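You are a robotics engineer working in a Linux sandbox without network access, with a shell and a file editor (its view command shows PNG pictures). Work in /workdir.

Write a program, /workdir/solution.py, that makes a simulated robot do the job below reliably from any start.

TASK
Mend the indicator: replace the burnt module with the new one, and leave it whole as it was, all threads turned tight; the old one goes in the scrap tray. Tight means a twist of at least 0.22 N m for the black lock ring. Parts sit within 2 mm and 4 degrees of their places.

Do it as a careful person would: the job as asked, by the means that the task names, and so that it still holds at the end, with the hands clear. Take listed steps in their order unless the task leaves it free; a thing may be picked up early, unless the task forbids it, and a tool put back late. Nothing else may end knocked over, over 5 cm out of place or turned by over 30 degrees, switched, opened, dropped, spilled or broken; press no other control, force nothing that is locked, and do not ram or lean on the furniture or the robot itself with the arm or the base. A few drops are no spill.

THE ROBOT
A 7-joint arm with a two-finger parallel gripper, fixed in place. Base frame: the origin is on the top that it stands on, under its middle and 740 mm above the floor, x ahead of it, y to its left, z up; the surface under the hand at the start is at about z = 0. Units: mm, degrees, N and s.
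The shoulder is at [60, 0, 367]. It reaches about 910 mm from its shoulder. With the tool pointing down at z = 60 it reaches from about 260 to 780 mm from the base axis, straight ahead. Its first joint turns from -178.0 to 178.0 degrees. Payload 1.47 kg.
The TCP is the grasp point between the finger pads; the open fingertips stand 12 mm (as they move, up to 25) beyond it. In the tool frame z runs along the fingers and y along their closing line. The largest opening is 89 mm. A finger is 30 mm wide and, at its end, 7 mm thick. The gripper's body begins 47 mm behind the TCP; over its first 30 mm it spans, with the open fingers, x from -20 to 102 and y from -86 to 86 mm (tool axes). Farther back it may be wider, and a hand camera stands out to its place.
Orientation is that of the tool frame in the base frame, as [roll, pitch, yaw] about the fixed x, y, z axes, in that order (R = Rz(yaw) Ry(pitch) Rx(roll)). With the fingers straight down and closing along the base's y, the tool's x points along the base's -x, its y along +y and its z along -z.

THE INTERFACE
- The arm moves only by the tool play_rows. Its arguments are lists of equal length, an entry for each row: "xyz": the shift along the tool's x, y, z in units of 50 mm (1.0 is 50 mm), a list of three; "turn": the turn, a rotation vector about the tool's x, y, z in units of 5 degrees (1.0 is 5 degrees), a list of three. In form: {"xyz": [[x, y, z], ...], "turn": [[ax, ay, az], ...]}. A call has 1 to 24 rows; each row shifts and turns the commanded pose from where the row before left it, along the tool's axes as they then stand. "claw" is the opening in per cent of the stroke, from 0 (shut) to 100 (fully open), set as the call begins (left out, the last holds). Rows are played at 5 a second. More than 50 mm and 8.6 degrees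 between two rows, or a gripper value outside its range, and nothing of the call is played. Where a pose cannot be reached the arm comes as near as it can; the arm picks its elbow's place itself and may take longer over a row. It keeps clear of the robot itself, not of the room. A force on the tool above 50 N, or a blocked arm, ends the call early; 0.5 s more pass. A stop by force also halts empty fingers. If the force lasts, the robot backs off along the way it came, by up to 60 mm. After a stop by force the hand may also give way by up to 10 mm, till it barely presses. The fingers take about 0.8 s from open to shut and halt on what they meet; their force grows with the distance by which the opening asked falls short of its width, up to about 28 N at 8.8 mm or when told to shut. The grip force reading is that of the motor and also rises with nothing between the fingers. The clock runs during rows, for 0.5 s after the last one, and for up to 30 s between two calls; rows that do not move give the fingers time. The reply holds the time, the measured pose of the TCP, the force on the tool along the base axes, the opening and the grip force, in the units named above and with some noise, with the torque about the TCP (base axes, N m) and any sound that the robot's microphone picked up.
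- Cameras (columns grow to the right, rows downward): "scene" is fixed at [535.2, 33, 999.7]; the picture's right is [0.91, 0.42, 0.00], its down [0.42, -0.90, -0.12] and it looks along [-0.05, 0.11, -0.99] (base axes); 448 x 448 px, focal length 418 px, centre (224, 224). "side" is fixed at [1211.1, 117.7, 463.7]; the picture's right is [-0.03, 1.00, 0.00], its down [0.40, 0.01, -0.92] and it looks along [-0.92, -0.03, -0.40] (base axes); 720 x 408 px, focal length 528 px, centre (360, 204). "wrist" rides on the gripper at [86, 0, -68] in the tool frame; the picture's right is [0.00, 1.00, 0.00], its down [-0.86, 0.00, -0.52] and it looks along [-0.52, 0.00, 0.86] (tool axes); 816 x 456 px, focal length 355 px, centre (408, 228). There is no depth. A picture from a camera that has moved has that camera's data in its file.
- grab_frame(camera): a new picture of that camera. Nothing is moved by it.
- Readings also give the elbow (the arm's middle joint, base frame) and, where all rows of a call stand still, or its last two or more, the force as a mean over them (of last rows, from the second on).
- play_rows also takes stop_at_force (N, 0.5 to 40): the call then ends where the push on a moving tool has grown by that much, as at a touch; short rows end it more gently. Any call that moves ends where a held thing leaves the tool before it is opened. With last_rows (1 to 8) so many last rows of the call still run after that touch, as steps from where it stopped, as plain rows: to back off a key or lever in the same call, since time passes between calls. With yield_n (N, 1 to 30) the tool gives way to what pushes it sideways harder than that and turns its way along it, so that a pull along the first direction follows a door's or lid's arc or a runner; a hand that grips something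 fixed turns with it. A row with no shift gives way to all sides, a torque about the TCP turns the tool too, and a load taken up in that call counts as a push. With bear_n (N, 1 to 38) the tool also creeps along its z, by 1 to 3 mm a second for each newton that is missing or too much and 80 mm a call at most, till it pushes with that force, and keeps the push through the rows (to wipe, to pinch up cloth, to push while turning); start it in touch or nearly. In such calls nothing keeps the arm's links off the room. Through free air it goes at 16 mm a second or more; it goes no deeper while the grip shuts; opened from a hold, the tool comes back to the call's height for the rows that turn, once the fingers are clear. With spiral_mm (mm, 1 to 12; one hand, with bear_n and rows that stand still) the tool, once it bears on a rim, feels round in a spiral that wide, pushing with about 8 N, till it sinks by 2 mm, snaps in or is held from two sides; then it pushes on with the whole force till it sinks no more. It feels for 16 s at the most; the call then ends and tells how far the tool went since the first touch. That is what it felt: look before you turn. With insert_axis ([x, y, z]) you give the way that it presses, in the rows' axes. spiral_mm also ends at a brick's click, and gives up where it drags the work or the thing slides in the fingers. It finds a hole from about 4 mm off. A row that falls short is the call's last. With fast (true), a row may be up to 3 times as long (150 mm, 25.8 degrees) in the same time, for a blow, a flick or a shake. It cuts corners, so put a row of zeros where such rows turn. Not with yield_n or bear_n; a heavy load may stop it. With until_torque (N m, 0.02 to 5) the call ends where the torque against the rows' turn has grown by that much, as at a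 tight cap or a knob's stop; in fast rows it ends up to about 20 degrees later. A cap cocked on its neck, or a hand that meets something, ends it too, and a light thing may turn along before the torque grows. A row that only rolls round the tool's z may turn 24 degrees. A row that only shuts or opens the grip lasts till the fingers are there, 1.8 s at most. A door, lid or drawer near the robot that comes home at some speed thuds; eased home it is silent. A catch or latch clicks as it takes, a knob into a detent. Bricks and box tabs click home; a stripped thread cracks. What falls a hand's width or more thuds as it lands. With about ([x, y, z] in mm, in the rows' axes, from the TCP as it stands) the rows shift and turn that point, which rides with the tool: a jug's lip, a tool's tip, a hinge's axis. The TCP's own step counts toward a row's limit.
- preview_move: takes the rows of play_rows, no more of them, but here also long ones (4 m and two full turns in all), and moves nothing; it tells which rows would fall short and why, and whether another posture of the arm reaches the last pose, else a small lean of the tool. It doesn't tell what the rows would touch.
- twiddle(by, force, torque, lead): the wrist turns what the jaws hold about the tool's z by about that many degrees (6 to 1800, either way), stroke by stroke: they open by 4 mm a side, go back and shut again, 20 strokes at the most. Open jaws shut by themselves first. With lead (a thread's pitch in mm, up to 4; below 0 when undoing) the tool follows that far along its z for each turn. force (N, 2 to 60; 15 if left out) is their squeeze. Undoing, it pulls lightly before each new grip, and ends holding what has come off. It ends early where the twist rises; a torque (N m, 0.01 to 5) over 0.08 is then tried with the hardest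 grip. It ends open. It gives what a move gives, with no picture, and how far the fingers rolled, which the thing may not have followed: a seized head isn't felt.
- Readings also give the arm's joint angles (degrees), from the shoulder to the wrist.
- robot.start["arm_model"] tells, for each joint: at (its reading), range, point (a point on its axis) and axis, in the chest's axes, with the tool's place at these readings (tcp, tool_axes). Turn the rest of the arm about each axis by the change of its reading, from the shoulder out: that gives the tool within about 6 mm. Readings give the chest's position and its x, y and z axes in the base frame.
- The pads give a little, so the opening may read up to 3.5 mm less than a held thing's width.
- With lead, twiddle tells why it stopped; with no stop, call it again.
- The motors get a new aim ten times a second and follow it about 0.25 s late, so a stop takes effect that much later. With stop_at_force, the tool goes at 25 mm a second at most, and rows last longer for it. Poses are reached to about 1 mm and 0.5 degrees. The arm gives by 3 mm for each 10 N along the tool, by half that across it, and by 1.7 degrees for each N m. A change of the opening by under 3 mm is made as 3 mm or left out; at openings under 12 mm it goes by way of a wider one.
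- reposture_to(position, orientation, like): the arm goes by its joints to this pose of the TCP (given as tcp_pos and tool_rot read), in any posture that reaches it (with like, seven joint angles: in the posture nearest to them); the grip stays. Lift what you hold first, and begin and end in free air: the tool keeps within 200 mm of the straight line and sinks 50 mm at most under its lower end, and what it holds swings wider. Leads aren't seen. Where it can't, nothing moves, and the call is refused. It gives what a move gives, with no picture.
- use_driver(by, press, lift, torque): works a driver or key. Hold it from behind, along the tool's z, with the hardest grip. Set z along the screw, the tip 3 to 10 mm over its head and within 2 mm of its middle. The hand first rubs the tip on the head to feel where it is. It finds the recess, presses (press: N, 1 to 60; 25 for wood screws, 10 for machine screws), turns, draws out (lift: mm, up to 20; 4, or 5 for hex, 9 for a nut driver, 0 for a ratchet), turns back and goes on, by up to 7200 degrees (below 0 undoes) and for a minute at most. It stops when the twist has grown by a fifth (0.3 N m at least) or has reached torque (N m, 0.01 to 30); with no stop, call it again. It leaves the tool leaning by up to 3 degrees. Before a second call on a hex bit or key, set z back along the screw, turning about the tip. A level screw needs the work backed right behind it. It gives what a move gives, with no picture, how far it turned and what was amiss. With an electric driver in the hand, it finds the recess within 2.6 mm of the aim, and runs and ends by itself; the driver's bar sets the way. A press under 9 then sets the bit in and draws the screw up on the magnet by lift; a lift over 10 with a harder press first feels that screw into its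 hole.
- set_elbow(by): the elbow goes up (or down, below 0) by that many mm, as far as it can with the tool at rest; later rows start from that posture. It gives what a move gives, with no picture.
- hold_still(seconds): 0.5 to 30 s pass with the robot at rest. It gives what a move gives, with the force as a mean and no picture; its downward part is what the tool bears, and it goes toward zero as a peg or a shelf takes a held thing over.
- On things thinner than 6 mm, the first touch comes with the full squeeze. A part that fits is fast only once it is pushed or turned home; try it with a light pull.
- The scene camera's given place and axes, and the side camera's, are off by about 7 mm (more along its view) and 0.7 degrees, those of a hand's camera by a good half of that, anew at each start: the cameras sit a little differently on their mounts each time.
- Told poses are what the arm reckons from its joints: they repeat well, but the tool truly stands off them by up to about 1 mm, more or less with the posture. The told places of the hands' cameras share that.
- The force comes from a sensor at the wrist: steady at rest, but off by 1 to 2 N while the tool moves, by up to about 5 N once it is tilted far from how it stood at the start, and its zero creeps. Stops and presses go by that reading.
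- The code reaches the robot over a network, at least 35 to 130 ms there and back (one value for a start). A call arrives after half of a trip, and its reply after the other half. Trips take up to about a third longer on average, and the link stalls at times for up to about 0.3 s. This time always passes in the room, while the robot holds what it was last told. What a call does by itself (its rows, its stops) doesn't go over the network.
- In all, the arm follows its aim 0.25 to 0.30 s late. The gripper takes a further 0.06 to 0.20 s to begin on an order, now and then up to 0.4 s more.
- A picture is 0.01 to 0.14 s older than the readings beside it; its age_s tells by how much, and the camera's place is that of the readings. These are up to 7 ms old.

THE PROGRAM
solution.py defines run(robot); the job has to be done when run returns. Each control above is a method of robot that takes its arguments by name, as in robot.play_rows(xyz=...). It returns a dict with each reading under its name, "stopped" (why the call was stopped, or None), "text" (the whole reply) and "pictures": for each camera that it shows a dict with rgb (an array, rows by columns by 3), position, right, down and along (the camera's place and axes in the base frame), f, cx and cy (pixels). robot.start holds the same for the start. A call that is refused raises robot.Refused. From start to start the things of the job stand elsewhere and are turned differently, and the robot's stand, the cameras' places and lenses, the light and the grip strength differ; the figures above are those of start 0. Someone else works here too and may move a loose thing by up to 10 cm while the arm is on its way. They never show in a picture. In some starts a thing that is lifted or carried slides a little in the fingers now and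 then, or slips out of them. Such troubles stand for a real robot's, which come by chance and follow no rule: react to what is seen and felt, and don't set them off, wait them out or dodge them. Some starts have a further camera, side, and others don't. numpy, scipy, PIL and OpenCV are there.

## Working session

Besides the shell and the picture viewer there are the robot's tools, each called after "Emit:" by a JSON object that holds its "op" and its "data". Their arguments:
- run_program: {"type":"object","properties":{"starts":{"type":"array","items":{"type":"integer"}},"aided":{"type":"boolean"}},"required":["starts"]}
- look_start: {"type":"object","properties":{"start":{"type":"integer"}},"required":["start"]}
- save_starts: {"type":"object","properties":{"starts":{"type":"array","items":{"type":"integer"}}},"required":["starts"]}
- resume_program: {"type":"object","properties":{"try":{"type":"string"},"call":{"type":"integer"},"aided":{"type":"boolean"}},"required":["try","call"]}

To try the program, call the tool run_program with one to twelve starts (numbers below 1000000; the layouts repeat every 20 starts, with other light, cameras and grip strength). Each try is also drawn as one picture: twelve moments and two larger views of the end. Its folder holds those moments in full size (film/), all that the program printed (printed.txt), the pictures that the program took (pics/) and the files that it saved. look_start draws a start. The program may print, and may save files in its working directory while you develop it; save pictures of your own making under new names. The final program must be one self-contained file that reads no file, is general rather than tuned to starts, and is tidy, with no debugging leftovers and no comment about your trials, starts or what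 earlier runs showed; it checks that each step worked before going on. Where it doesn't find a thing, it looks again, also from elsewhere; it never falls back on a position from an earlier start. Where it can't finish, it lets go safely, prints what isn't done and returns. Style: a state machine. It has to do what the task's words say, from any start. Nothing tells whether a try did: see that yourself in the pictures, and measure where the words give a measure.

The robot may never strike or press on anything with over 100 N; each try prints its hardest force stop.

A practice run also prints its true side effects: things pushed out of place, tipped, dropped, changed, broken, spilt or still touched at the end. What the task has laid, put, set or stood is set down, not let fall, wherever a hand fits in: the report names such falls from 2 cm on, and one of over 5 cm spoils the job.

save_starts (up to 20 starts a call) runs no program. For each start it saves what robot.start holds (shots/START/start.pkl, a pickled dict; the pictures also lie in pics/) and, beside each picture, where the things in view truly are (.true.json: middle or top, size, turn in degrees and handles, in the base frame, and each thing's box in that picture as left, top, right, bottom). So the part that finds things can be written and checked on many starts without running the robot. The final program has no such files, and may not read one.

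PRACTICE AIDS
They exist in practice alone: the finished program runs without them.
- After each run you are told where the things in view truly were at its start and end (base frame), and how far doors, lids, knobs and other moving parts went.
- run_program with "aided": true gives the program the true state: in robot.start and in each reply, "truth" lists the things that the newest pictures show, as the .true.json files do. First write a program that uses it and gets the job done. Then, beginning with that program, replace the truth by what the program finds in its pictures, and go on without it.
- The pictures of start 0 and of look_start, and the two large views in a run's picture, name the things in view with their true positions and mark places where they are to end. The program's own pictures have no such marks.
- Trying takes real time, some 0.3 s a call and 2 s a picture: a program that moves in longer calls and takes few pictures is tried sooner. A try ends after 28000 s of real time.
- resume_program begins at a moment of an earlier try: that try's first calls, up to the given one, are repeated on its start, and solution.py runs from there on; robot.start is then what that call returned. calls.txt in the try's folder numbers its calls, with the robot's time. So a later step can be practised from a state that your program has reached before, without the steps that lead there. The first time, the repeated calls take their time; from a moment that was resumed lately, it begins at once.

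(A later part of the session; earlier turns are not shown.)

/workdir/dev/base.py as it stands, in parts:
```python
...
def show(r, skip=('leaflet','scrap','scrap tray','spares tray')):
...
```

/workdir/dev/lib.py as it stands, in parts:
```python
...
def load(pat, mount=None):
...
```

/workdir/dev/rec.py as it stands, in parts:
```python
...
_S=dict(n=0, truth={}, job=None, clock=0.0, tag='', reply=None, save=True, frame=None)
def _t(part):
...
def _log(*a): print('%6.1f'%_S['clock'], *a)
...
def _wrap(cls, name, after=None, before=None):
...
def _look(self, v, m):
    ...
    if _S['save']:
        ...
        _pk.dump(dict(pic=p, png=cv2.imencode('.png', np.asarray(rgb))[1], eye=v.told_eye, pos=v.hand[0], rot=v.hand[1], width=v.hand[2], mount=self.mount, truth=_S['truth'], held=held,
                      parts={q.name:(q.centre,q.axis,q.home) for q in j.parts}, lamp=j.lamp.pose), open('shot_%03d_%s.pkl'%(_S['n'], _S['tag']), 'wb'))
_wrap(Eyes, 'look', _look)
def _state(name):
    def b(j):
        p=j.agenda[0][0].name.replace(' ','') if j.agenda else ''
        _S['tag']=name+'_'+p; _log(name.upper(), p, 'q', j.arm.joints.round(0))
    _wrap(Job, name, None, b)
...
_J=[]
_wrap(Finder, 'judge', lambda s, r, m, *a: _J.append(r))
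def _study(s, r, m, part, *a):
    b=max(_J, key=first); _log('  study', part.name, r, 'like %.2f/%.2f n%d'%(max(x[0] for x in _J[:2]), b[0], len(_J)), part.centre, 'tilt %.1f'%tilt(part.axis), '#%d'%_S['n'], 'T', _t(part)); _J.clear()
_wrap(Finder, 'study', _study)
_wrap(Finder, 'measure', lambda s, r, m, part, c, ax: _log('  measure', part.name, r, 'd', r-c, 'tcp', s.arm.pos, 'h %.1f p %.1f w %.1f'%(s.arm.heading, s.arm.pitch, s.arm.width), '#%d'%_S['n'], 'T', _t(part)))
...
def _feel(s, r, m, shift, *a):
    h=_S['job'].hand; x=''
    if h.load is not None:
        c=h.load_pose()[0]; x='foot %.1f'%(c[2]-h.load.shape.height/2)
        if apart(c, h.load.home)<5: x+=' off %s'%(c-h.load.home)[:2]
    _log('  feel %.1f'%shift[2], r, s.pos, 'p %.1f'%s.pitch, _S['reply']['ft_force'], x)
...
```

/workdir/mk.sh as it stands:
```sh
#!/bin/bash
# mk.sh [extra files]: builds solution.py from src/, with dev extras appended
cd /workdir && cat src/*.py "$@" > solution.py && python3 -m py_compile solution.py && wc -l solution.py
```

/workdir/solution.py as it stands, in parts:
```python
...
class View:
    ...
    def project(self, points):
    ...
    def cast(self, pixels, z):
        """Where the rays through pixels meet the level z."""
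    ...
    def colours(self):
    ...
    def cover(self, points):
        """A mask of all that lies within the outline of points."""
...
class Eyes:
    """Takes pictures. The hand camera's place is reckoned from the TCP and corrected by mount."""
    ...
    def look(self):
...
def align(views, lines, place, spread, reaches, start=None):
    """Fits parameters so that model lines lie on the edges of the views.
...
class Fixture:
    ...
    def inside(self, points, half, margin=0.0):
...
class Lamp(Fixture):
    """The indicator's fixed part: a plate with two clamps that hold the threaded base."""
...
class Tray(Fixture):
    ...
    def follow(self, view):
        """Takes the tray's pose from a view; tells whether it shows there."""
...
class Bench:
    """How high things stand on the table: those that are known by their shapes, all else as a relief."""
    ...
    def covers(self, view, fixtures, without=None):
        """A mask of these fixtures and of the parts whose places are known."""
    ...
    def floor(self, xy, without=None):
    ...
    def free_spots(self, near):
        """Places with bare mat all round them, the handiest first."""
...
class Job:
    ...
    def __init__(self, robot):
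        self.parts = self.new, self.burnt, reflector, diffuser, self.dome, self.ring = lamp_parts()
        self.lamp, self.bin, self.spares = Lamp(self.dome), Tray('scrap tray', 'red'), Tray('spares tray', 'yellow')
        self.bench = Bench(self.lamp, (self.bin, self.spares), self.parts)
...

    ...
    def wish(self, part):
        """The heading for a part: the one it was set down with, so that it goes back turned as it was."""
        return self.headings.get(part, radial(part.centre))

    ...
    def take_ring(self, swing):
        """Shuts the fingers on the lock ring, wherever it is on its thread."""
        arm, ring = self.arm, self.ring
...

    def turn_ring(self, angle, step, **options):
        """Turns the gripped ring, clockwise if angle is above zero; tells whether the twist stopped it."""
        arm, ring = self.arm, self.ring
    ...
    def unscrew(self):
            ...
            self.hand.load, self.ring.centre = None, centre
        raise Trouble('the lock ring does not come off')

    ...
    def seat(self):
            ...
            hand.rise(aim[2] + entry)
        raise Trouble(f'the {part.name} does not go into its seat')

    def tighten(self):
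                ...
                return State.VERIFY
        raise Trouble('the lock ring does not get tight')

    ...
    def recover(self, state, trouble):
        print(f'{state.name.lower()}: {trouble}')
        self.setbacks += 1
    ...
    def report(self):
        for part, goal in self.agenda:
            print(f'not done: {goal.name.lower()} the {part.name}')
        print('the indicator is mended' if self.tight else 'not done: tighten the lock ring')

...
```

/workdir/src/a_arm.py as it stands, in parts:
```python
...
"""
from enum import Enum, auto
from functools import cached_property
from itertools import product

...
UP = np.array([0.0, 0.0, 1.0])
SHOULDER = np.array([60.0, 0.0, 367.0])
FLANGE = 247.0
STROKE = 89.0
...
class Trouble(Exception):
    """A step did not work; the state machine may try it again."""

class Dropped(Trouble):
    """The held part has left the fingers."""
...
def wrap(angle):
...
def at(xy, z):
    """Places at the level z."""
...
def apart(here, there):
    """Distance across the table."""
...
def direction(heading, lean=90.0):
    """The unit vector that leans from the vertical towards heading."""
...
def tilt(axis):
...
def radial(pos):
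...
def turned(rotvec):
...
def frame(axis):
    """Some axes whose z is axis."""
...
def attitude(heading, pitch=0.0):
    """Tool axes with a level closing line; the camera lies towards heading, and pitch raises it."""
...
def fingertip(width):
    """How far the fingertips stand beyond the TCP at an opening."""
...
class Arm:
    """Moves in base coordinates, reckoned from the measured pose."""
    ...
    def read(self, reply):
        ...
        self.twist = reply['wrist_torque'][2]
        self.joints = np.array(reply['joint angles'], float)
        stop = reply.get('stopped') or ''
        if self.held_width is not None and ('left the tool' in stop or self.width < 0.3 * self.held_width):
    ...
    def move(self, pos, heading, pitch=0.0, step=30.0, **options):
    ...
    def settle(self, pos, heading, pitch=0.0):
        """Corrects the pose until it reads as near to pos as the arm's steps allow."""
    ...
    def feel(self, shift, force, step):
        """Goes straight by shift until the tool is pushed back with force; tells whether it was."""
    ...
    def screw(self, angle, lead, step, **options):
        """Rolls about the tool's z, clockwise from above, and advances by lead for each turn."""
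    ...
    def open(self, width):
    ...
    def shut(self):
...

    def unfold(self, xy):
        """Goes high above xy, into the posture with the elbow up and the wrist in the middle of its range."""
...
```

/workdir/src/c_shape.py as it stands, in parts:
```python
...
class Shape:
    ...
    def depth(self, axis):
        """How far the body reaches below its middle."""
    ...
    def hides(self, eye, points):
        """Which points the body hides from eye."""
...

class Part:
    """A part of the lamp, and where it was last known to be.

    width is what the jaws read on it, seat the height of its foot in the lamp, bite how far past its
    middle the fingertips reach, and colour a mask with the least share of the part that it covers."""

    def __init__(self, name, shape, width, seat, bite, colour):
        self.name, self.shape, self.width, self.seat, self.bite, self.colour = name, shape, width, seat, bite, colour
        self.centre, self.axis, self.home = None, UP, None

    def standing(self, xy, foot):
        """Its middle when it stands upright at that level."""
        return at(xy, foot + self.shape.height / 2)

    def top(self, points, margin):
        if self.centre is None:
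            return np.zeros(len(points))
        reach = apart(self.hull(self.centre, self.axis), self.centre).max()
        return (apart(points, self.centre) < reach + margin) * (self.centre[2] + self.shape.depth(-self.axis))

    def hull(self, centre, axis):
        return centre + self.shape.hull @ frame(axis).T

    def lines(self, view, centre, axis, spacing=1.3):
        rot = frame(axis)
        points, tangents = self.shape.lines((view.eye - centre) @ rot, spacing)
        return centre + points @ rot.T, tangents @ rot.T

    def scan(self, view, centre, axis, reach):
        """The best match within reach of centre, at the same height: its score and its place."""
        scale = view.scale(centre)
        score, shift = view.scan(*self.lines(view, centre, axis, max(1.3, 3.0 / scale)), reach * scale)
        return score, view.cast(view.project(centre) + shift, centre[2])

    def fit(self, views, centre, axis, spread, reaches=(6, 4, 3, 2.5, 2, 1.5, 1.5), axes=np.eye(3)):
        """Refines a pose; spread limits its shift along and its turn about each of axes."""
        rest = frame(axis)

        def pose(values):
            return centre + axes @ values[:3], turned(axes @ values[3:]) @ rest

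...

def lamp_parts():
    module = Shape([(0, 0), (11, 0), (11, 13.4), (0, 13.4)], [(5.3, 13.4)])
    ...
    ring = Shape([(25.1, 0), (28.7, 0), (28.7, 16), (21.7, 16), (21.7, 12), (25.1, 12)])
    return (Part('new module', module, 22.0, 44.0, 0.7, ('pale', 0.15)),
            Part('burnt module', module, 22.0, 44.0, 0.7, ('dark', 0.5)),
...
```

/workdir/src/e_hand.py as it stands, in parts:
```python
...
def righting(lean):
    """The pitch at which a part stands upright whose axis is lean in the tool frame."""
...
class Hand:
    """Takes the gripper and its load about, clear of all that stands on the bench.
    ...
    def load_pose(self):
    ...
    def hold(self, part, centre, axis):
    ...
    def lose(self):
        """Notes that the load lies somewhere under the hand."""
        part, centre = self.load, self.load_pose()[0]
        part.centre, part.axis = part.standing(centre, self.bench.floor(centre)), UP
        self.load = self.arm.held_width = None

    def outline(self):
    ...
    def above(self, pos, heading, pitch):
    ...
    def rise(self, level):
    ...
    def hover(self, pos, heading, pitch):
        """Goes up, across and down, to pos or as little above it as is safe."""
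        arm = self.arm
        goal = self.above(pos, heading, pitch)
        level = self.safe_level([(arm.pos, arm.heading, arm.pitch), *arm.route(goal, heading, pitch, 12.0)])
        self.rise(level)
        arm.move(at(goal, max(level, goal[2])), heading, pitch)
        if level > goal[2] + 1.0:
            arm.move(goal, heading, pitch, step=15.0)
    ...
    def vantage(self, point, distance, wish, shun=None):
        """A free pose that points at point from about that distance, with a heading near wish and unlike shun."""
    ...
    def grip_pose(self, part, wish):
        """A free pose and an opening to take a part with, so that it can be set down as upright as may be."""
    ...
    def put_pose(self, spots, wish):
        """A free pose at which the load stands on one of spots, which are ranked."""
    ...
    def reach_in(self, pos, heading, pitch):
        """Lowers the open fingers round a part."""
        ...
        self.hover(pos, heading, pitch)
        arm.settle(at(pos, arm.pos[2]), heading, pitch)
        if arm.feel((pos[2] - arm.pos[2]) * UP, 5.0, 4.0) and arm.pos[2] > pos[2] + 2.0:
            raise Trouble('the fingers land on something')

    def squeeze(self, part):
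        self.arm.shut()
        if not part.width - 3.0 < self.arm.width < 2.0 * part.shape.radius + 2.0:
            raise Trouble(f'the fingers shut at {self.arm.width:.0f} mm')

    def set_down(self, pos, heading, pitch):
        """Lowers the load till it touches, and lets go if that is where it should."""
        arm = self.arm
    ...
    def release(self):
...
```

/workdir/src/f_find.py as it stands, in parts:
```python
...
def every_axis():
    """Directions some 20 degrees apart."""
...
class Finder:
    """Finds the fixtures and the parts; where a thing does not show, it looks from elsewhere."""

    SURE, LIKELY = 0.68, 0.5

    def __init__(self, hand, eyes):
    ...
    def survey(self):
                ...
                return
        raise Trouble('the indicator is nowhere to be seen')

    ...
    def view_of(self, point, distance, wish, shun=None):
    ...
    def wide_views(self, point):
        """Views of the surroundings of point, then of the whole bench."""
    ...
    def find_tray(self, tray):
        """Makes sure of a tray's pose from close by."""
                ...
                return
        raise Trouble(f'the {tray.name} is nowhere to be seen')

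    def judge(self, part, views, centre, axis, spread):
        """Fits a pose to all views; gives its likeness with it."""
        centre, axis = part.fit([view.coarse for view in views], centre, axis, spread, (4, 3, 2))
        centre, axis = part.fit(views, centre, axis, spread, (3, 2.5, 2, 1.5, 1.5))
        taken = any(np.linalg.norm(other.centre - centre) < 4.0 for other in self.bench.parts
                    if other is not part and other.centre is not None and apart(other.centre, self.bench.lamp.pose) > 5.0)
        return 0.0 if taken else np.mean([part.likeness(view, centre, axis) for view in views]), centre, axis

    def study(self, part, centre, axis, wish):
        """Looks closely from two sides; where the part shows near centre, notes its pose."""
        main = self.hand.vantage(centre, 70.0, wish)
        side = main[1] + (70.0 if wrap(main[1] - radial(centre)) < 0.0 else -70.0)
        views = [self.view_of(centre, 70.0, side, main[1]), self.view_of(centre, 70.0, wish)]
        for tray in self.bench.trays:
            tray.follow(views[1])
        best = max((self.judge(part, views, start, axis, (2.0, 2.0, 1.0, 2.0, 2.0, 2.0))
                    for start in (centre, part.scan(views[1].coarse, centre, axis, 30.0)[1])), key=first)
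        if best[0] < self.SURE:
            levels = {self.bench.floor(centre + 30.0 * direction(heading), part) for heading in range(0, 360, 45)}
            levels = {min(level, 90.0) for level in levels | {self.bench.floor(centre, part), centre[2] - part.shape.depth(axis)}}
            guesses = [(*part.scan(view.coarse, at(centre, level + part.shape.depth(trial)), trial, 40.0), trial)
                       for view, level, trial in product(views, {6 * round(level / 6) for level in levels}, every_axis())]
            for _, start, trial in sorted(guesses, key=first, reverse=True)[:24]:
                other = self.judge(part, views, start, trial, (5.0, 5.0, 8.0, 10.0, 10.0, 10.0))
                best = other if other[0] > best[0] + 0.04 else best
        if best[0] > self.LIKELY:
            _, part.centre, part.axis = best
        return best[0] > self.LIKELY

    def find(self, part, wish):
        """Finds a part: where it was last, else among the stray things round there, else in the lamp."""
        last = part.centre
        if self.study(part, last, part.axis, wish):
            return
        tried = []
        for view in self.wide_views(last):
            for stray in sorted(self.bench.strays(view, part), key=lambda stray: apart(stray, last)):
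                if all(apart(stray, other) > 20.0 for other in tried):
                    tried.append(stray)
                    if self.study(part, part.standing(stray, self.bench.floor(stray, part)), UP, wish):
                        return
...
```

View /tmp/a.png

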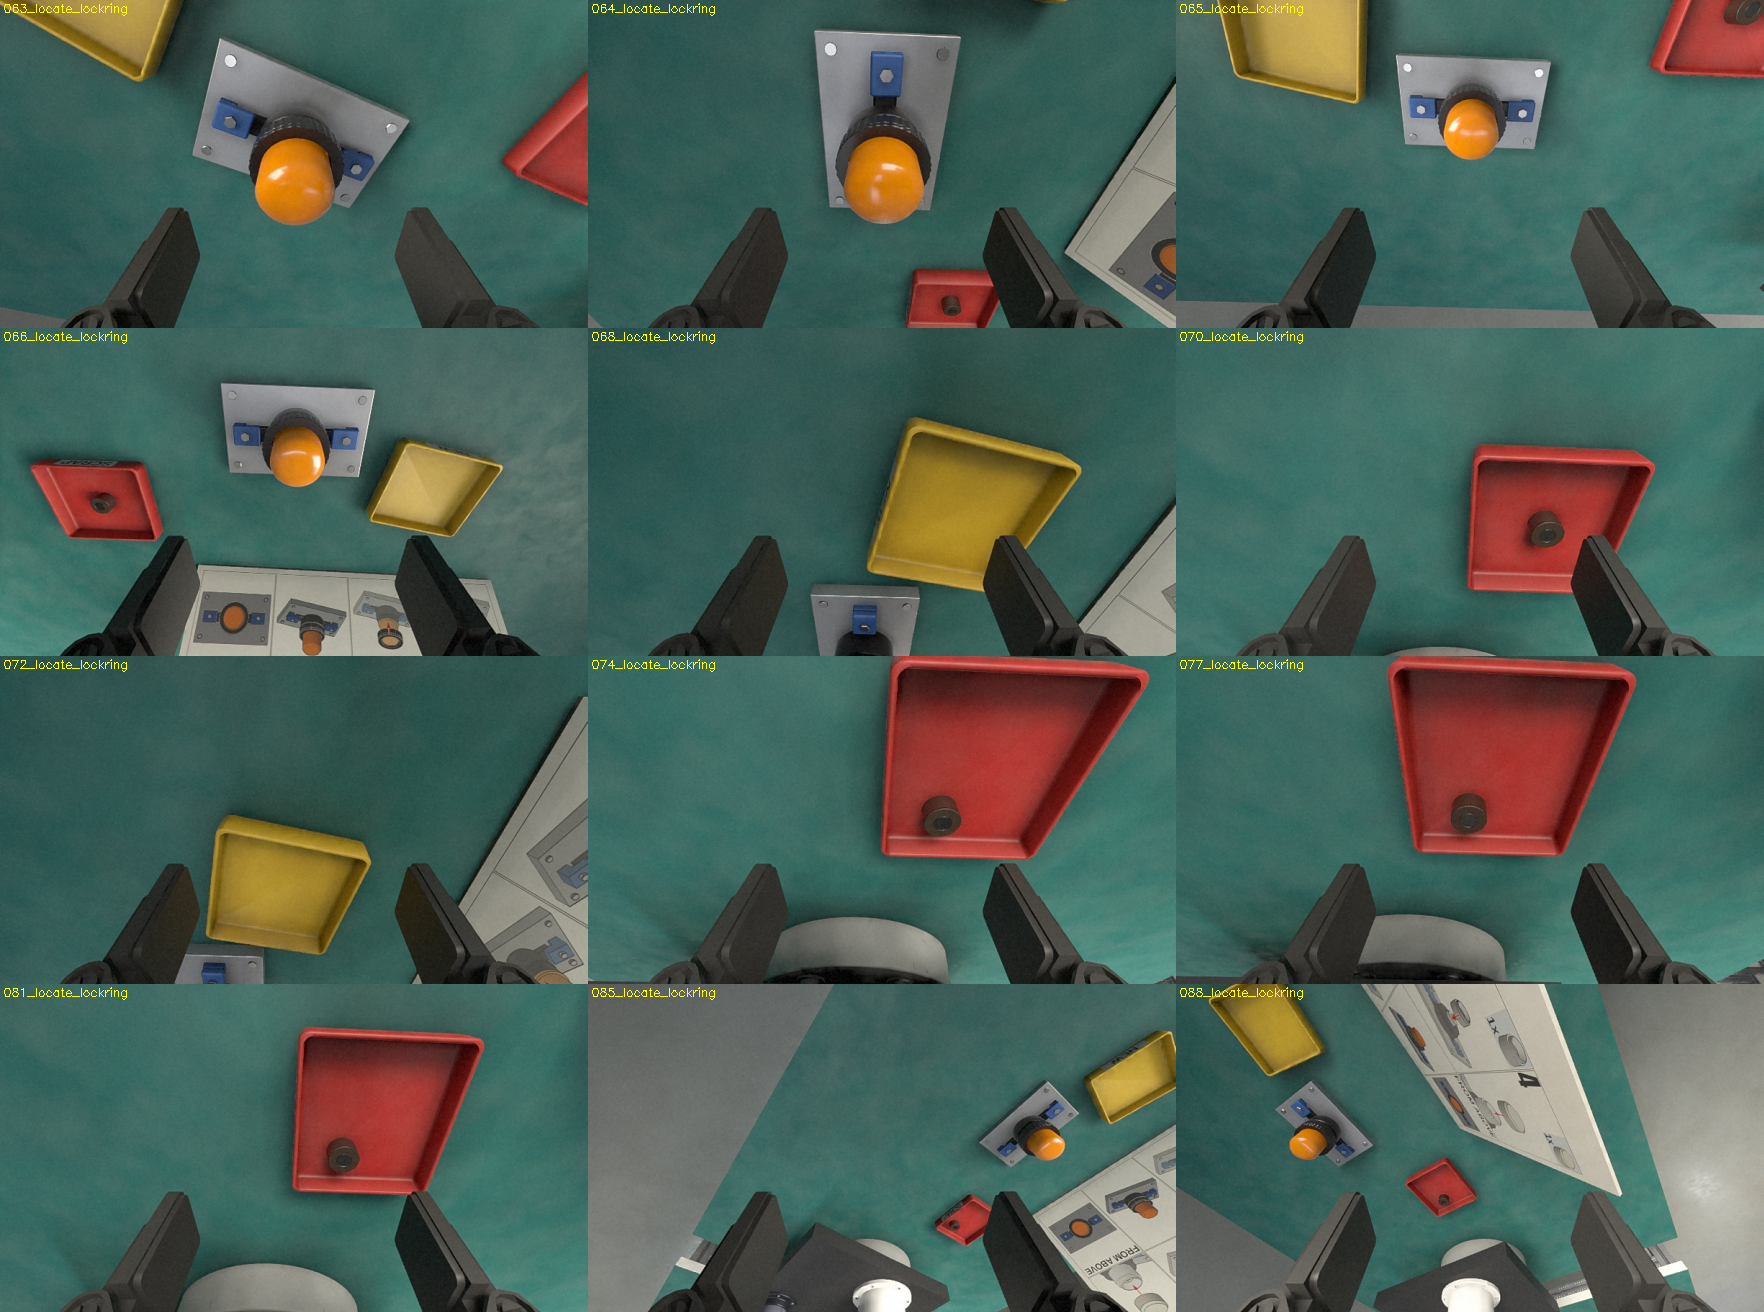

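```bash
cd /workdir
mkdir -p keep && cp runs/019_start30/shot_0[0-8]*.pkl keep/ 2>/dev/null; rm -rf runs/019_start30/shot_[1-9]*.pkl runs/019_start30/pics; rm -rf keep
python3 - <<'E'
def edit(path, *pairs):
    s=open(path).read()
    for a,b in pairs:
        assert s.count(a)==1, (path, s.count(a), a)
        s=s.replace(a,b)
    open(path,'w').write(s)
edit('src/a_arm.py',
("        self.joints = np.array(reply['joint angles'], float)\n", "        self.elbow = np.array(reply['elbow'], float)\n"),
("    def unfold(self, xy):", '''    def lift_elbow(self):
        """Brings the elbow back up if it has wandered to one side."""
        flange = self.pos - FLANGE * self.rot[:, 2]
        if abs((self.elbow - SHOULDER) @ direction(radial(flange) + 90.0)) > 110.0:
            self.read(self.robot.set_elbow(by=200.0))

    def unfold(self, xy):'''))
s=open('src/c_shape.py').read()
i=s.index('class Part:'); j=s.index('def lamp_parts')
s=s[:i]+'''class Part:
    """A part of the lamp, and where it was last known to be; centre is None while that isn't on the bench.

    width is what the jaws read on it, seat the height of its foot when it is put into the lamp, bite how far
    past its middle the fingertips reach, and colour a mask with the least share of the part that it covers."""

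    def __init__(self, name, shape, width, seat, bite, colour):
        self.name, self.shape, self.width, self.seat, self.bite, self.colour = name, shape, width, seat, bite, colour
        self.centre, self.axis, self.fellows = None, UP, []

    def standing(self, xy, foot):
        """Its middle when it stands upright at that level."""
        return at(xy, foot + self.shape.height / 2)

    def hull(self, centre, axis):
        return centre + self.shape.hull @ frame(axis).T

    def top(self, points, margin):
        if self.centre is None:
            return np.zeros(len(points))
        reach = apart(self.hull(self.centre, self.axis), self.centre).max()
        return (apart(points, self.centre) < reach + margin) * (self.centre[2] + self.shape.depth(-self.axis))

    def screens(self, centre):
        """The other parts that are near enough to hide some of it."""
        return [other for other in self.fellows if other.centre is not None
                and apart(other.centre, centre) < self.shape.radius + other.shape.radius + 15.0
                and other.centre[2] + other.shape.height / 2 > centre[2] - self.shape.height / 2]

    def lines(self, view, centre, rot, spacing=1.3):
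        """The points and tangents that show in a view, in its own frame."""
        points, tangents = self.shape.lines((view.eye - centre) @ rot, spacing)
        for other in self.screens(centre):
            axes = frame(other.axis)
            clear = ~other.shape.hides((view.eye - other.centre) @ axes, (centre + points @ rot.T - other.centre) @ axes)
            points, tangents = points[clear], tangents[clear]
        return points, tangents

    def scan(self, view, centre, axis, reach):
        """The best match within reach of centre, at the same height: its score and its place."""
        rot, scale = frame(axis), view.scale(centre)
        points, tangents = self.lines(view, centre, rot, max(1.3, 2.5 / scale))
        score, shift = view.scan(centre + points @ rot.T, tangents @ rot.T, reach * scale)
        return score, view.cast(view.project(centre) + shift, centre[2])

    def fit(self, views, centre, axis, spread, reaches=(6, 4, 3, 2.5, 2, 1.5, 1.5), axes=np.eye(3)):
        """Refines a pose; spread limits its shift along and its turn about each of axes."""
        rest = frame(axis)

        def pose(values):
            return centre + axes @ values[:3], turned(axes @ values[3:]) @ rest

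        def place(values, view, points):
            middle, rot = pose(values)
            return middle + points @ rot.T

        middle, rot = pose(align(views, lambda values, view: self.lines(view, *pose(values)), place, spread, reaches))
        return middle, rot[:, 2]

    def likeness(self, view, centre, axis):
        """How well the picture shows the part in this pose, from 0 to 1."""
        score = self.scan(view, centre, axis, 0.0)[0]
        whole = view.cover(self.hull(centre, axis))
        if score <= 0.0 or not whole.any():
            return 0.0
        bare = whole.copy()
        for other in self.screens(centre):
            bare &= ~view.cover(other.hull(other.centre, other.axis))
        name, least = self.colour
        return score * min(1.0, view.colours[name][bare if bare.sum() > 0.15 * whole.sum() else whole].mean() / least)


'''+s[j:]
s=s.replace("    return (Part('new module'","    parts = (Part('new module'").replace("            Part('","             Part('")
s+='''    for part in parts:
        part.fellows = [other for other in parts if other is not part]
    return parts
'''
open('src/c_shape.py','w').write(s)

edit('src/e_hand.py',
('''        part, centre = self.load, self.load_pose()[0]
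        part.centre, part.axis = part.standing(centre, self.bench.floor(centre)), UP
''','''        part, centre = self.load, self.load_pose()[0]
        over_seat = apart(centre, self.bench.lamp.pose) < 10.0
        part.centre, part.axis = part.standing(centre, part.seat if over_seat else self.bench.floor(centre)), UP
'''),
('''        goal = self.above(pos, heading, pitch)
        level =''','''        goal = self.above(pos, heading, pitch)
        if np.linalg.norm([*(arm.pos - goal), wrap(arm.heading - heading), arm.pitch - pitch]) < 2.0:
            return
        level ='''),
('''        self.rise(level)
        arm.move(at(goal''','''        self.rise(level)
        arm.lift_elbow()
        arm.move(at(goal'''),
('''        arm.settle(at(pos, arm.pos[2]), heading, pitch)
        if arm.feel((pos[2] - arm.pos[2]) * UP, 5.0, 4.0) and arm.pos[2] > pos[2] + 2.0:
            raise Trouble('the fingers land on something')
''','''        if arm.feel(pos + 1.5 * UP - arm.pos, 5.0, 4.0):
            raise Trouble('the fingers land on something')
        arm.settle(pos, heading, pitch)
'''),
('''        self.arm.shut()
        if not part.width - 3.0 < self.arm.width < 2.0 * part.shape.radius + 2.0:
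            raise Trouble(f'the fingers shut at {self.arm.width:.0f} mm')
''','''        self.arm.shut()
        width = self.arm.width
        if not part.width - 3.0 < width < 2.0 * part.shape.radius + 2.0:
            self.arm.open(width + 10.0)
            raise Trouble(f'the fingers shut at {width:.0f} mm')
'''))

s=open('src/f_find.py').read()
i=s.index('    def judge(')
s=s[:i]+'''    def judge(self, part, views, centre, axis, spread):
        """Fits a pose to all views; gives its likeness with it, which is nil where another part is known to lie."""
        centre, axis = part.fit([view.coarse for view in views], centre, axis, spread, (4, 3, 2))
        centre, axis = part.fit(views, centre, axis, spread, (3, 2.5, 2, 1.5, 1.5))
        taken = apart(centre, self.bench.lamp.pose) > 5.0 and any(apart(other.centre, centre) < 6.0 for other in part.screens(centre))
        return 0.0 if taken else np.mean([part.likeness(view, centre, axis) for view in views]), centre, axis

    def guess(self, part, views, xy, reach, count):
        """The likeliest poses near xy, in any attitude and on anything that stands there."""
        levels = [self.bench.floor(xy, part)]
        if apart(xy, self.bench.lamp.pose) < 90.0:
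            levels = (0.0, 12.0, 28.0, 42.0, 54.0, 66.0, 78.0)
        scans = [(*part.scan(view.coarse, at(xy, level + part.shape.depth(axis)), axis, reach), axis)
                 for view, level, axis in product(views, levels, every_axis())]
        return [self.judge(part, views, centre, axis, self.LOOSE) for _, centre, axis in sorted(scans, key=first, reverse=True)[:count]]

    def study(self, part, centre, axis, wish):
        """Looks closely from two sides. Gives the views, and the part's pose if it shows near centre."""
        main = self.hand.vantage(centre, 70.0, wish)[1]
        side = main + (70.0 if wrap(main - radial(centre)) < 0.0 else -70.0)
        views = [self.view_of(centre, 70.0, side, main), self.view_of(centre, 70.0, wish)]
        for tray in self.bench.trays:
            tray.follow(views[1])
        best = max((self.judge(part, views, start, axis, self.FIRM)
                    for start in (centre, part.scan(views[1].coarse, centre, axis, 30.0)[1])), key=first)
        if best[0] < self.SURE:
            other = max(self.guess(part, views, centre, 40.0, 24), key=first)
            best = other if other[0] > best[0] + 0.04 else best
        return views, self.level(part, views, *best[1:]) if best[0] > self.LIKELY else None

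    def level(self, part, views, centre, axis):
        """Makes a pose exact where the part plainly stands on the mat or in a tray."""
        standing = part.standing(centre, self.bench.floor(centre, part))
        if apart(centre, self.bench.lamp.pose) > 60.0 and tilt(axis) < 5.0 and abs(centre[2] - standing[2]) < 1.6:
            return part.fit(views, standing, UP, self.FLAT, (2.5, 2, 1.5))
        return centre, axis

    def find(self, part, wish):
        """Finds a part: where it was last, else among the stray things that wider views show."""
        last = part.centre
        views, pose = self.study(part, last, part.axis, wish)
        tried = []
        for view in chain(views[::-1], self.wide_views(last)) if pose is None else ():
            strays = [stray for stray in self.bench.strays(view, part) if all(apart(stray, other) > 15.0 for other in tried)]
            guesses = [max(self.guess(part, [view], stray, 22.0, 4), key=first) for stray in strays]
            for score, centre, axis in sorted(guesses, key=first, reverse=True):
                if pose is None and score > 0.45 and len(tried) < 5:
                    tried.append(centre)
                    pose = self.study(part, centre, axis, wish)[1]
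            if pose is not None:
                break
        if pose is None:
            raise Missing(f'the {part.name} is nowhere to be seen')
        part.centre, part.axis = pose

    def measure(self, part, centre, axis):
        """The place of a part between the fingers whose height and axis are known."""
        view = self.eyes.look()
        found, _ = part.fit([view], centre, axis, self.FLAT, (4, 3, 2.5, 2, 1.5, 1.5))
        return found if apart(found, centre) < 3.0 and part.likeness(view, found, axis) > 0.3 else centre

    def check_load(self):
        """Follows the load if it has slid in the fingers."""
        hand, rot, view = self.hand, self.arm.rot, self.eyes.look()
        part, (centre, axis) = hand.load, hand.load_pose()
        best = (part.likeness(view, centre, axis) + 0.08, centre, axis)
        for sink, turn in product((0.0, 3.0, 6.0, 10.0), (0.0, -8.0, 8.0, -16.0, 16.0)):
            pose = part.fit([view], centre - sink * UP, turned(turn * rot[:, 1]) @ axis, self.HELD, axes=rot)
            best = max(best, (part.likeness(view, *pose) - 0.002 * (sink + abs(turn)), *pose), key=first)
        hand.hold(part, *best[1:])
'''
s=s.replace('''    SURE, LIKELY = 0.68, 0.5
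''','''    SURE, LIKELY = 0.66, 0.48
    FLAT, FIRM = (1.0, 1.0, 0.01, 0.01, 0.01, 0.01), (2.0, 2.0, 1.0, 2.0, 2.0, 2.0)
    LOOSE, HELD = (5.0, 5.0, 8.0, 10.0, 10.0, 10.0), (1.0, 0.3, 3.0, 0.3, 5.0, 0.01)
''').replace("raise Trouble('the indicator is nowhere","raise Missing('the indicator is nowhere").replace("raise Trouble(f'the {tray.name}","raise Missing(f'the {tray.name}")
open('src/f_find.py','w').write(s)
edit('src/a_arm.py',("from itertools import product","from itertools import chain, product"),
('''class Dropped(Trouble):''','''class Missing(Trouble):
    """A thing was not found, from any side."""


class Dropped(Trouble):'''))
E
cat > src/g_job.py <<'E'


# ---------------------------------------------------------------- the job

class State(Enum):
    SURVEY = auto()
    UNSCREW = auto()
    NEXT = auto()
    LOCATE = auto()
    PICK = auto()
    PARK = auto()
    SCRAP = auto()
    SEAT = auto()
    TIGHTEN = auto()
    VERIFY = auto()
    LEAVE = auto()
    END = auto()


class Job:
    """The state machine. Its agenda lists parts, each with the state that puts it where it is to go."""

    LEAD, SWING, PATIENCE = 2.0, 80.0, 24

    def __init__(self, robot):
        self.parts = self.new, self.burnt, reflector, diffuser, self.dome, self.ring = lamp_parts()
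        self.lamp, self.bin, self.spares = Lamp(self.dome), Tray('scrap tray', 'red'), Tray('spares tray', 'yellow')
        self.bench = Bench(self.lamp, (self.bin, self.spares), self.parts)
        self.robot, self.arm = robot, Arm(robot)
        self.hand = Hand(self.arm, self.bench)
        self.finder = Finder(self.hand, Eyes(self.arm))
        self.stack = [self.new, reflector, diffuser, self.dome, self.ring]
        self.agenda = [*((part, State.PARK) for part in self.stack[:0:-1]), (self.burnt, State.SCRAP),
                       *((part, State.SEAT) for part in self.stack)]
        self.untouched = {self.burnt, reflector, diffuser, self.dome}
        self.headings = {}
        self.setbacks, self.placed, self.tight, self.mended = 0, False, False, False
        self.handlers = {State.SURVEY: self.survey, State.UNSCREW: self.unscrew, State.NEXT: self.next,
                         State.LOCATE: self.locate, State.PICK: self.pick, State.PARK: self.park, State.SCRAP: self.scrap,
                         State.SEAT: self.seat, State.TIGHTEN: self.tighten, State.VERIFY: self.verify, State.LEAVE: self.leave}

    def run(self):
        state = State.SURVEY
        while state is not State.END:
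            try:
                state = self.handlers[state]()
            except (Trouble, self.robot.Refused) as trouble:
                state = self.recover(state, trouble)
            if self.setbacks > self.PATIENCE and state is not State.END:
                state = State.LEAVE
        self.report()

    @property
    def part(self):
        return self.agenda[0][0]

    @property
    def goal(self):
        return self.agenda[0][1]

    def home(self, part):
        return part.standing(self.lamp.pose, Lamp.TIGHT if part is self.ring and self.tight else part.seat)

    def wish(self, part):
        """The heading for a part: the one it was set down with, so that it goes back turned as it was."""
        return self.headings.get(part, radial(part.centre))

    def in_seat(self, part):
        home = self.home(part)
        proud = abs(part.centre[2] - home[2]) + part.shape.radius * np.radians(tilt(part.axis))
        return apart(part.centre, home) < 2.0 and proud < 2.2

    def arrived(self, part, goal):
        if goal is State.PARK:
            return apart(part.centre, self.lamp.pose) > 95.0
        if goal is State.SCRAP:
            return self.bin.pose is not None and self.bin.inside(part.centre, Tray.HALF, -8.0) and part.centre[2] < 18.0
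        return self.in_seat(part)

    # ------------------------------------------------------------ states

    def survey(self):
        self.arm.open(STROKE)
        self.finder.survey()
        for part in self.untouched:
            part.centre = self.home(part)
        self.ring.centre = self.ring.standing(self.lamp.pose, Lamp.TIGHT)
        return State.UNSCREW

    def unscrew(self):
        arm, ring = self.arm, self.ring
        self.tight = False
        for _ in range(10):
            self.take_ring(-self.SWING)
            self.turn_ring(-2.0 * self.SWING, 20.0)
            before = arm.pos
            if ring.centre[2] > self.home(ring)[2] - 2.0 and not arm.feel(5.0 * UP, 4.0, 1.0):
                self.hand.hold(ring, ring.centre + arm.pos - before, UP)
                return State.PARK
        raise Trouble('the lock ring does not come off')

    def next(self):
        self.agenda.pop(0)
        self.placed = False
        if not self.agenda:
            return State.TIGHTEN
        return State.PICK if self.part in self.untouched else State.LOCATE

    def locate(self):
        part = self.part
        self.hand.clear()
        self.arm.open(STROKE)
        if part.centre is None:
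            self.finder.find_tray(self.spares)
            part.centre = part.standing(self.spares.pose, Tray.FLOOR)
        self.finder.find(part, self.wish(part))
        if self.arrived(part, self.goal):
            return State.NEXT
        if self.placed:
            self.placed = False
            self.setback(f'the {part.name} is not yet where it is to go')
        return State.PICK

    def pick(self):
        arm, hand, part = self.arm, self.hand, self.part
        self.untouched.discard(part)
        pos, heading, pitch, opening = hand.grip_pose(part, self.wish(part))
        hand.clear()
        arm.open(opening)
        hand.reach_in(pos, heading, pitch)
        hand.squeeze(part)
        centred = part.centre - ((part.centre - arm.pos) @ arm.rot[:, 1]) * arm.rot[:, 1]
        hand.hold(part, self.finder.measure(part, centred, part.axis), part.axis)
        return self.goal

    def park(self):
        return self.put(self.bench.free_spots(self.arm.pos))

    def scrap(self):
        self.finder.find_tray(self.bin)
        spots = sorted(product((-22.0, 0.0, 22.0), (-18.0, 0.0, 18.0), (0.0,)), key=np.linalg.norm)
        return self.put(self.bin.place(self.bin.pose, np.array(spots)))

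    def seat(self):
        """Lowers the part into the lamp. One that hangs askew is parked and taken afresh."""
        arm, hand, part = self.arm, self.hand, self.part
        if abs(righting(hand.lean)) > 8.0:
            return State.PARK
        hand.hover(*self.seat_pose())
        for nudge in (0.0, 0.0, 0.8, -0.8, 1.6, -1.6):
            self.finder.check_load()
            aim, heading, pitch = self.seat_pose()
            if abs(pitch) > 8.0:
                return State.PARK
            entry = self.bench.floor(self.lamp.pose) + 3.0 - part.seat
            arm.settle(aim + entry * UP + nudge * direction(heading), heading, pitch)
            if arm.feel(-(entry + 4.0) * UP, 3.0, 1.0) and arm.pos[2] < aim[2] + 1.5:
                hand.release()
                part.centre, part.axis, self.headings[part], self.placed = self.home(part), UP, heading, True
                return State.LOCATE
            hand.clear()
        raise Trouble(f'the {part.name} does not go into its seat')

    def tighten(self):
        """Runs the ring down until the twist rises, eases it, and turns it tight slowly."""
        self.ring.centre, self.ring.axis = at(self.lamp.pose, self.ring.centre[2]), UP
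        for _ in range(12):
            self.take_ring(self.SWING)
            if self.turn_ring(2.0 * self.SWING, 10.0, until_torque=0.15):
                self.turn_ring(-8.0, 2.0)
                if self.turn_ring(24.0, 1.0, until_torque=0.55):
                    self.tight = True
                    return State.VERIFY
        raise Trouble('the lock ring does not get tight')

    def verify(self):
        self.arm.open(STROKE)
        self.hand.clear()
        for part in (self.ring, self.dome):
            part.centre = self.home(part)
            self.finder.find(part, self.wish(part))
        self.mended = self.in_seat(self.ring) and self.in_seat(self.dome)
        if self.mended:
            return State.LEAVE
        self.setback('the lock ring is tight, but the lamp does not look shut')
        self.ring.centre, self.ring.axis = at(self.lamp.pose, self.ring.centre[2]), UP
        self.agenda = [(self.ring, State.PARK), (self.dome, State.SEAT), (self.ring, State.SEAT)]
        return State.UNSCREW

    def leave(self):
        """Lets go of what is still held, once it rests on something, and takes the hand well up."""
        arm = self.arm
        if self.hand.load is not None:
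            with suppress(Trouble):
                self.hand.hover(*self.hand.put_pose(self.bench.free_spots(arm.pos), radial(arm.pos)))
            arm.feel(-arm.pos[2] * UP, 3.0, 2.0)
            self.hand.release()
        arm.open(arm.width + 14.0)
        if self.lamp.pose is not None:
            self.hand.hover(at(self.lamp.pose, 250.0), radial(self.lamp.pose), 0.0)
        return State.END

    # ------------------------------------------------------------ their moves

    def take_ring(self, swing):
        """Shuts the fingers on the lock ring, wherever it is on its thread."""
        arm, ring = self.arm, self.ring
        pos, heading = ring.centre + (fingertip(ring.width) - ring.bite) * UP, radial(ring.centre) + swing
        arm.open(2.0 * ring.shape.radius + 14.0)
        if np.linalg.norm(arm.pos - pos) > 7.0:
            self.hand.reach_in(pos, heading, 0.0)
        arm.settle(pos, heading)
        self.hand.squeeze(ring)

    def turn_ring(self, angle, step, **options):
        """Turns the gripped ring, clockwise if angle is above zero; tells whether the twist stopped it."""
        arm, ring = self.arm, self.ring
        before = arm.heading
        stopped = arm.screw(angle, self.LEAD, step, **options)
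        foot = ring.centre[2] - ring.shape.height / 2 + self.LEAD * wrap(arm.heading - before) / 360.0
        ring.centre = ring.standing(ring.centre, np.clip(foot, Lamp.TIGHT, ring.seat))
        return stopped

    def seat_pose(self):
        """The hand's pose at which its load stands upright in the lamp."""
        heading, pitch = radial(self.lamp.pose), righting(self.hand.lean)
        return self.home(self.part) - attitude(heading, pitch) @ self.hand.offset, heading, pitch

    def put(self, spots):
        hand, part, wish = self.hand, self.part, radial(spots[0])
        hand.hover(*hand.put_pose(spots, wish))
        self.finder.check_load()
        pos, heading, pitch = hand.put_pose(spots, wish)
        hand.set_down(pos, heading, pitch)
        part.centre, part.axis = part.standing(part.centre, self.bench.floor(part.centre, part)), UP
        self.headings[part], self.placed = heading, True
        return State.LOCATE

    # ------------------------------------------------------------ setbacks

    def setback(self, what, weight=1):
        print(what)
        self.setbacks += weight

    def recover(self, state, trouble):
        self.setback(f'{state.name.lower()}: {trouble}', 7 if isinstance(trouble, Missing) else 1)
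        if state is State.LEAVE:
            return State.END
        if isinstance(trouble, Dropped):
            self.hand.lose()
            self.check_below()
        if self.hand.load is not None:
            return State.PARK
        return state if state in (State.SURVEY, State.UNSCREW, State.TIGHTEN, State.VERIFY) else State.LOCATE

    def check_below(self):
        """After a fall onto the lamp, the part is taken off again and the one under it is looked at."""
        part = self.part
        if self.goal is State.SEAT and part is not self.new and apart(part.centre, self.lamp.pose) < 60.0:
            self.agenda[:0] = [(part, State.PARK), (self.stack[self.stack.index(part) - 1], State.SEAT)]

    def report(self):
        for part, goal in self.agenda:
            print(f'not done: {goal.name.lower()} the {part.name}')
        print('the indicator is mended' if self.mended else 'not done: the lock ring is not seen to be home and tight')


def run(robot):
    Job(robot).run()
E
sed -i 's/^from enum import Enum, auto/from contextlib import suppress\nfrom enum import Enum, auto/' src/a_arm.py
python3 - <<'E'
s=open('/workdir/dev/rec.py').read()
s=s.replace("(q.centre,q.axis,q.home)","(q.centre,q.axis)").replace("j.arm.joints.round(0)","np.round(_S['reply']['joint angles']) if _S['reply'] else ''")
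i=s.index('def _study'); j=s.index("_wrap(Finder, 'study'")
s=s[:i]+'''def _study(s, r, m, part, *a):
    b=max(_J, key=first); _log('  study', part.name, 'like %.2f/%.2f n%d'%(max(x[0] for x in _J[:2]), b[0], len(_J)), 'raw', b[1], 'tilt %.1f'%tilt(b[2]), '->', r[1] and r[1][0], '#%d'%_S['n'], 'T', _t(part)); _J.clear()
'''+s[j:]
s=s.replace("_wrap(Finder, 'study', _study)","_wrap(Finder, 'study', _study, lambda *a: _J.clear())\n_wrap(Arm, 'lift_elbow', lambda s, r, m: m is not s.elbow and _log('  elbow', m, s.elbow, np.round(_S['reply']['joint angles'])), lambda s: s.elbow)\nJob.PATIENCE = 9")
s=s.replace("if apart(c, h.load.home)<5: x+=' off %s'%(c-h.load.home)[:2]","if apart(c, _S['job'].lamp.pose)<5: x+=' off %s'%(c-_S['job'].lamp.pose)[:2]")
open('/workdir/dev/rec.py','w').write(s)
E
./mk.sh dev/rec.py
cat > /tmp/t.py <<'E'
exec(open('/workdir/dev/lib.py').read())
class H: pass
parts=lamp_parts(); P={p.name:p for p in parts}; lamp=Lamp(P['dome']); b=Bench(lamp,(),parts); h=H(); h.arm=None; h.bench=b; F=Finder(h,None)
def setup(v):
    lamp.pose=v.d['lamp']
    for n,x in v.d['parts'].items(): P[n].centre,P[n].axis=x[:2]
b.relief[:]=0
for k,name in ((63,'lock ring'),(63,'dome'),(57,'dome'),(51,'diffuser'),(45,'reflector'),(39,'new module'),(11,'lock ring')):
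    vs=[load(f'runs/019_start30/shot_{j:03d}*.pkl')[0] for j in (k,k+1)]; setup(vs[0]); p=P[name]
    t=time.time(); r=F.judge(p,vs,p.centre,UP,F.FIRM); t1=time.time()-t
    g=sorted(F.guess(p,vs,p.centre,40,24),key=first,reverse=True)
    print(name,'%.2f'%r[0],r[1],'%.1f'%tilt(r[2]),'%.2fs'%t1,'guess %.1fs'%(time.time()-t),[(round(x[0],2),x[1].round(0).tolist(),round(tilt(x[2]))) for x in g[:24:5]])
E
python3 /tmp/t.py
```

```text
1434 solution.py
lock ring 0.75 [499.9   19.73  47.91] 1.1 0.14s guess 10.0s [(np.float64(0.75), [500.0, 20.0, 48.0], 1), (np.float64(0.21), [486.0, 14.0, 36.0], 49), (np.float64(0.14), [485.0, 15.0, 34.0], 33), (np.float64(0.09), [486.0, 15.0, 35.0], 52), (np.float64(0.02), [491.0, 44.0, 18.0], 32)]
dome 0.95 [500.87  19.58  65.34] 0.8 0.10s guess 8.9s [(np.float64(0.95), [501.0, 20.0, 65.0], 1), (np.float64(0.41), [477.0, 20.0, 23.0], 25), (np.float64(0.32), [483.0, 18.0, 40.0], 62), (np.float64(0.25), [491.0, 29.0, 50.0], 57), (np.float64(0.09), [486.0, 35.0, 45.0], 52)]
dome 0.95 [501.15  19.71  65.3 ] 0.5 0.10s guess 8.3s [(np.float64(0.95), [501.0, 20.0, 65.0], 1), (np.float64(0.72), [499.0, 20.0, 65.0], 17), (np.float64(0.6), [496.0, 21.0, 32.0], 31), (np.float64(0.51), [501.0, 20.0, 65.0], 43), (np.float64(0.44), [514.0, 19.0, 74.0], 59)]
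diffuser 0.86 [500.62  19.54  69.59] 0.1 0.08s guess 3.9s [(np.float64(0.49), [499.0, 19.0, 65.0], 18), (np.float64(0.24), [498.0, 32.0, 47.0], 175), (np.float64(0.16), [498.0, 29.0, 47.0], 28), (np.float64(0.02), [495.0, 32.0, 40.0], 166), (np.float64(0.01), [489.0, 19.0, 36.0], 167)]
reflector 0.74 [499.88  19.09  55.81] 0.1 0.09s guess 5.8s [(np.float64(0.74), [500.0, 19.0, 56.0], 0), (np.float64(0.34), [495.0, 29.0, 42.0], 3), (np.float64(0.28), [480.0, 21.0, 30.0], 149), (np.float64(0.24), [479.0, 19.0, 24.0], 175), (np.float64(0.18), [480.0, 11.0, 17.0], 14)]
new module 0.93 [500.16  19.88  51.07] 2.3 0.07s guess 2.6s [(np.float64(0.93), [500.0, 20.0, 51.0], 3), (np.float64(0.92), [500.0, 20.0, 51.0], 176), (np.float64(0.51), [497.0, 8.0, 41.0], 44), (np.float64(0.45), [482.0, 18.0, 28.0], 136), (np.float64(0.35), [478.0, 20.0, 23.0], 33)]
lock ring 0.71 [499.97 150.14   8.03] 0.3 0.08s guess 2.1s [(np.float64(0.71), [500.0, 150.0, 8.0], 0), (np.float64(0.42), [501.0, 150.0, 11.0], 9), (np.float64(0.31), [500.0, 153.0, 14.0], 14), (np.float64(0.27), [501.0, 157.0, 18.0], 145), (np.float64(0.22), [500.0, 160.0, 20.0], 26)]
```

```bash
cd /workdir && sed -i 's/levels = (0.0, 12.0, 28.0, 42.0, 54.0, 66.0, 78.0)/levels = {0.0, 12.0, 28.0, 54.0, 66.0, 78.0, 44.0, part.seat}/' src/f_find.py && ./mk.sh dev/rec.py
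```

```text
1434 solution.py
```

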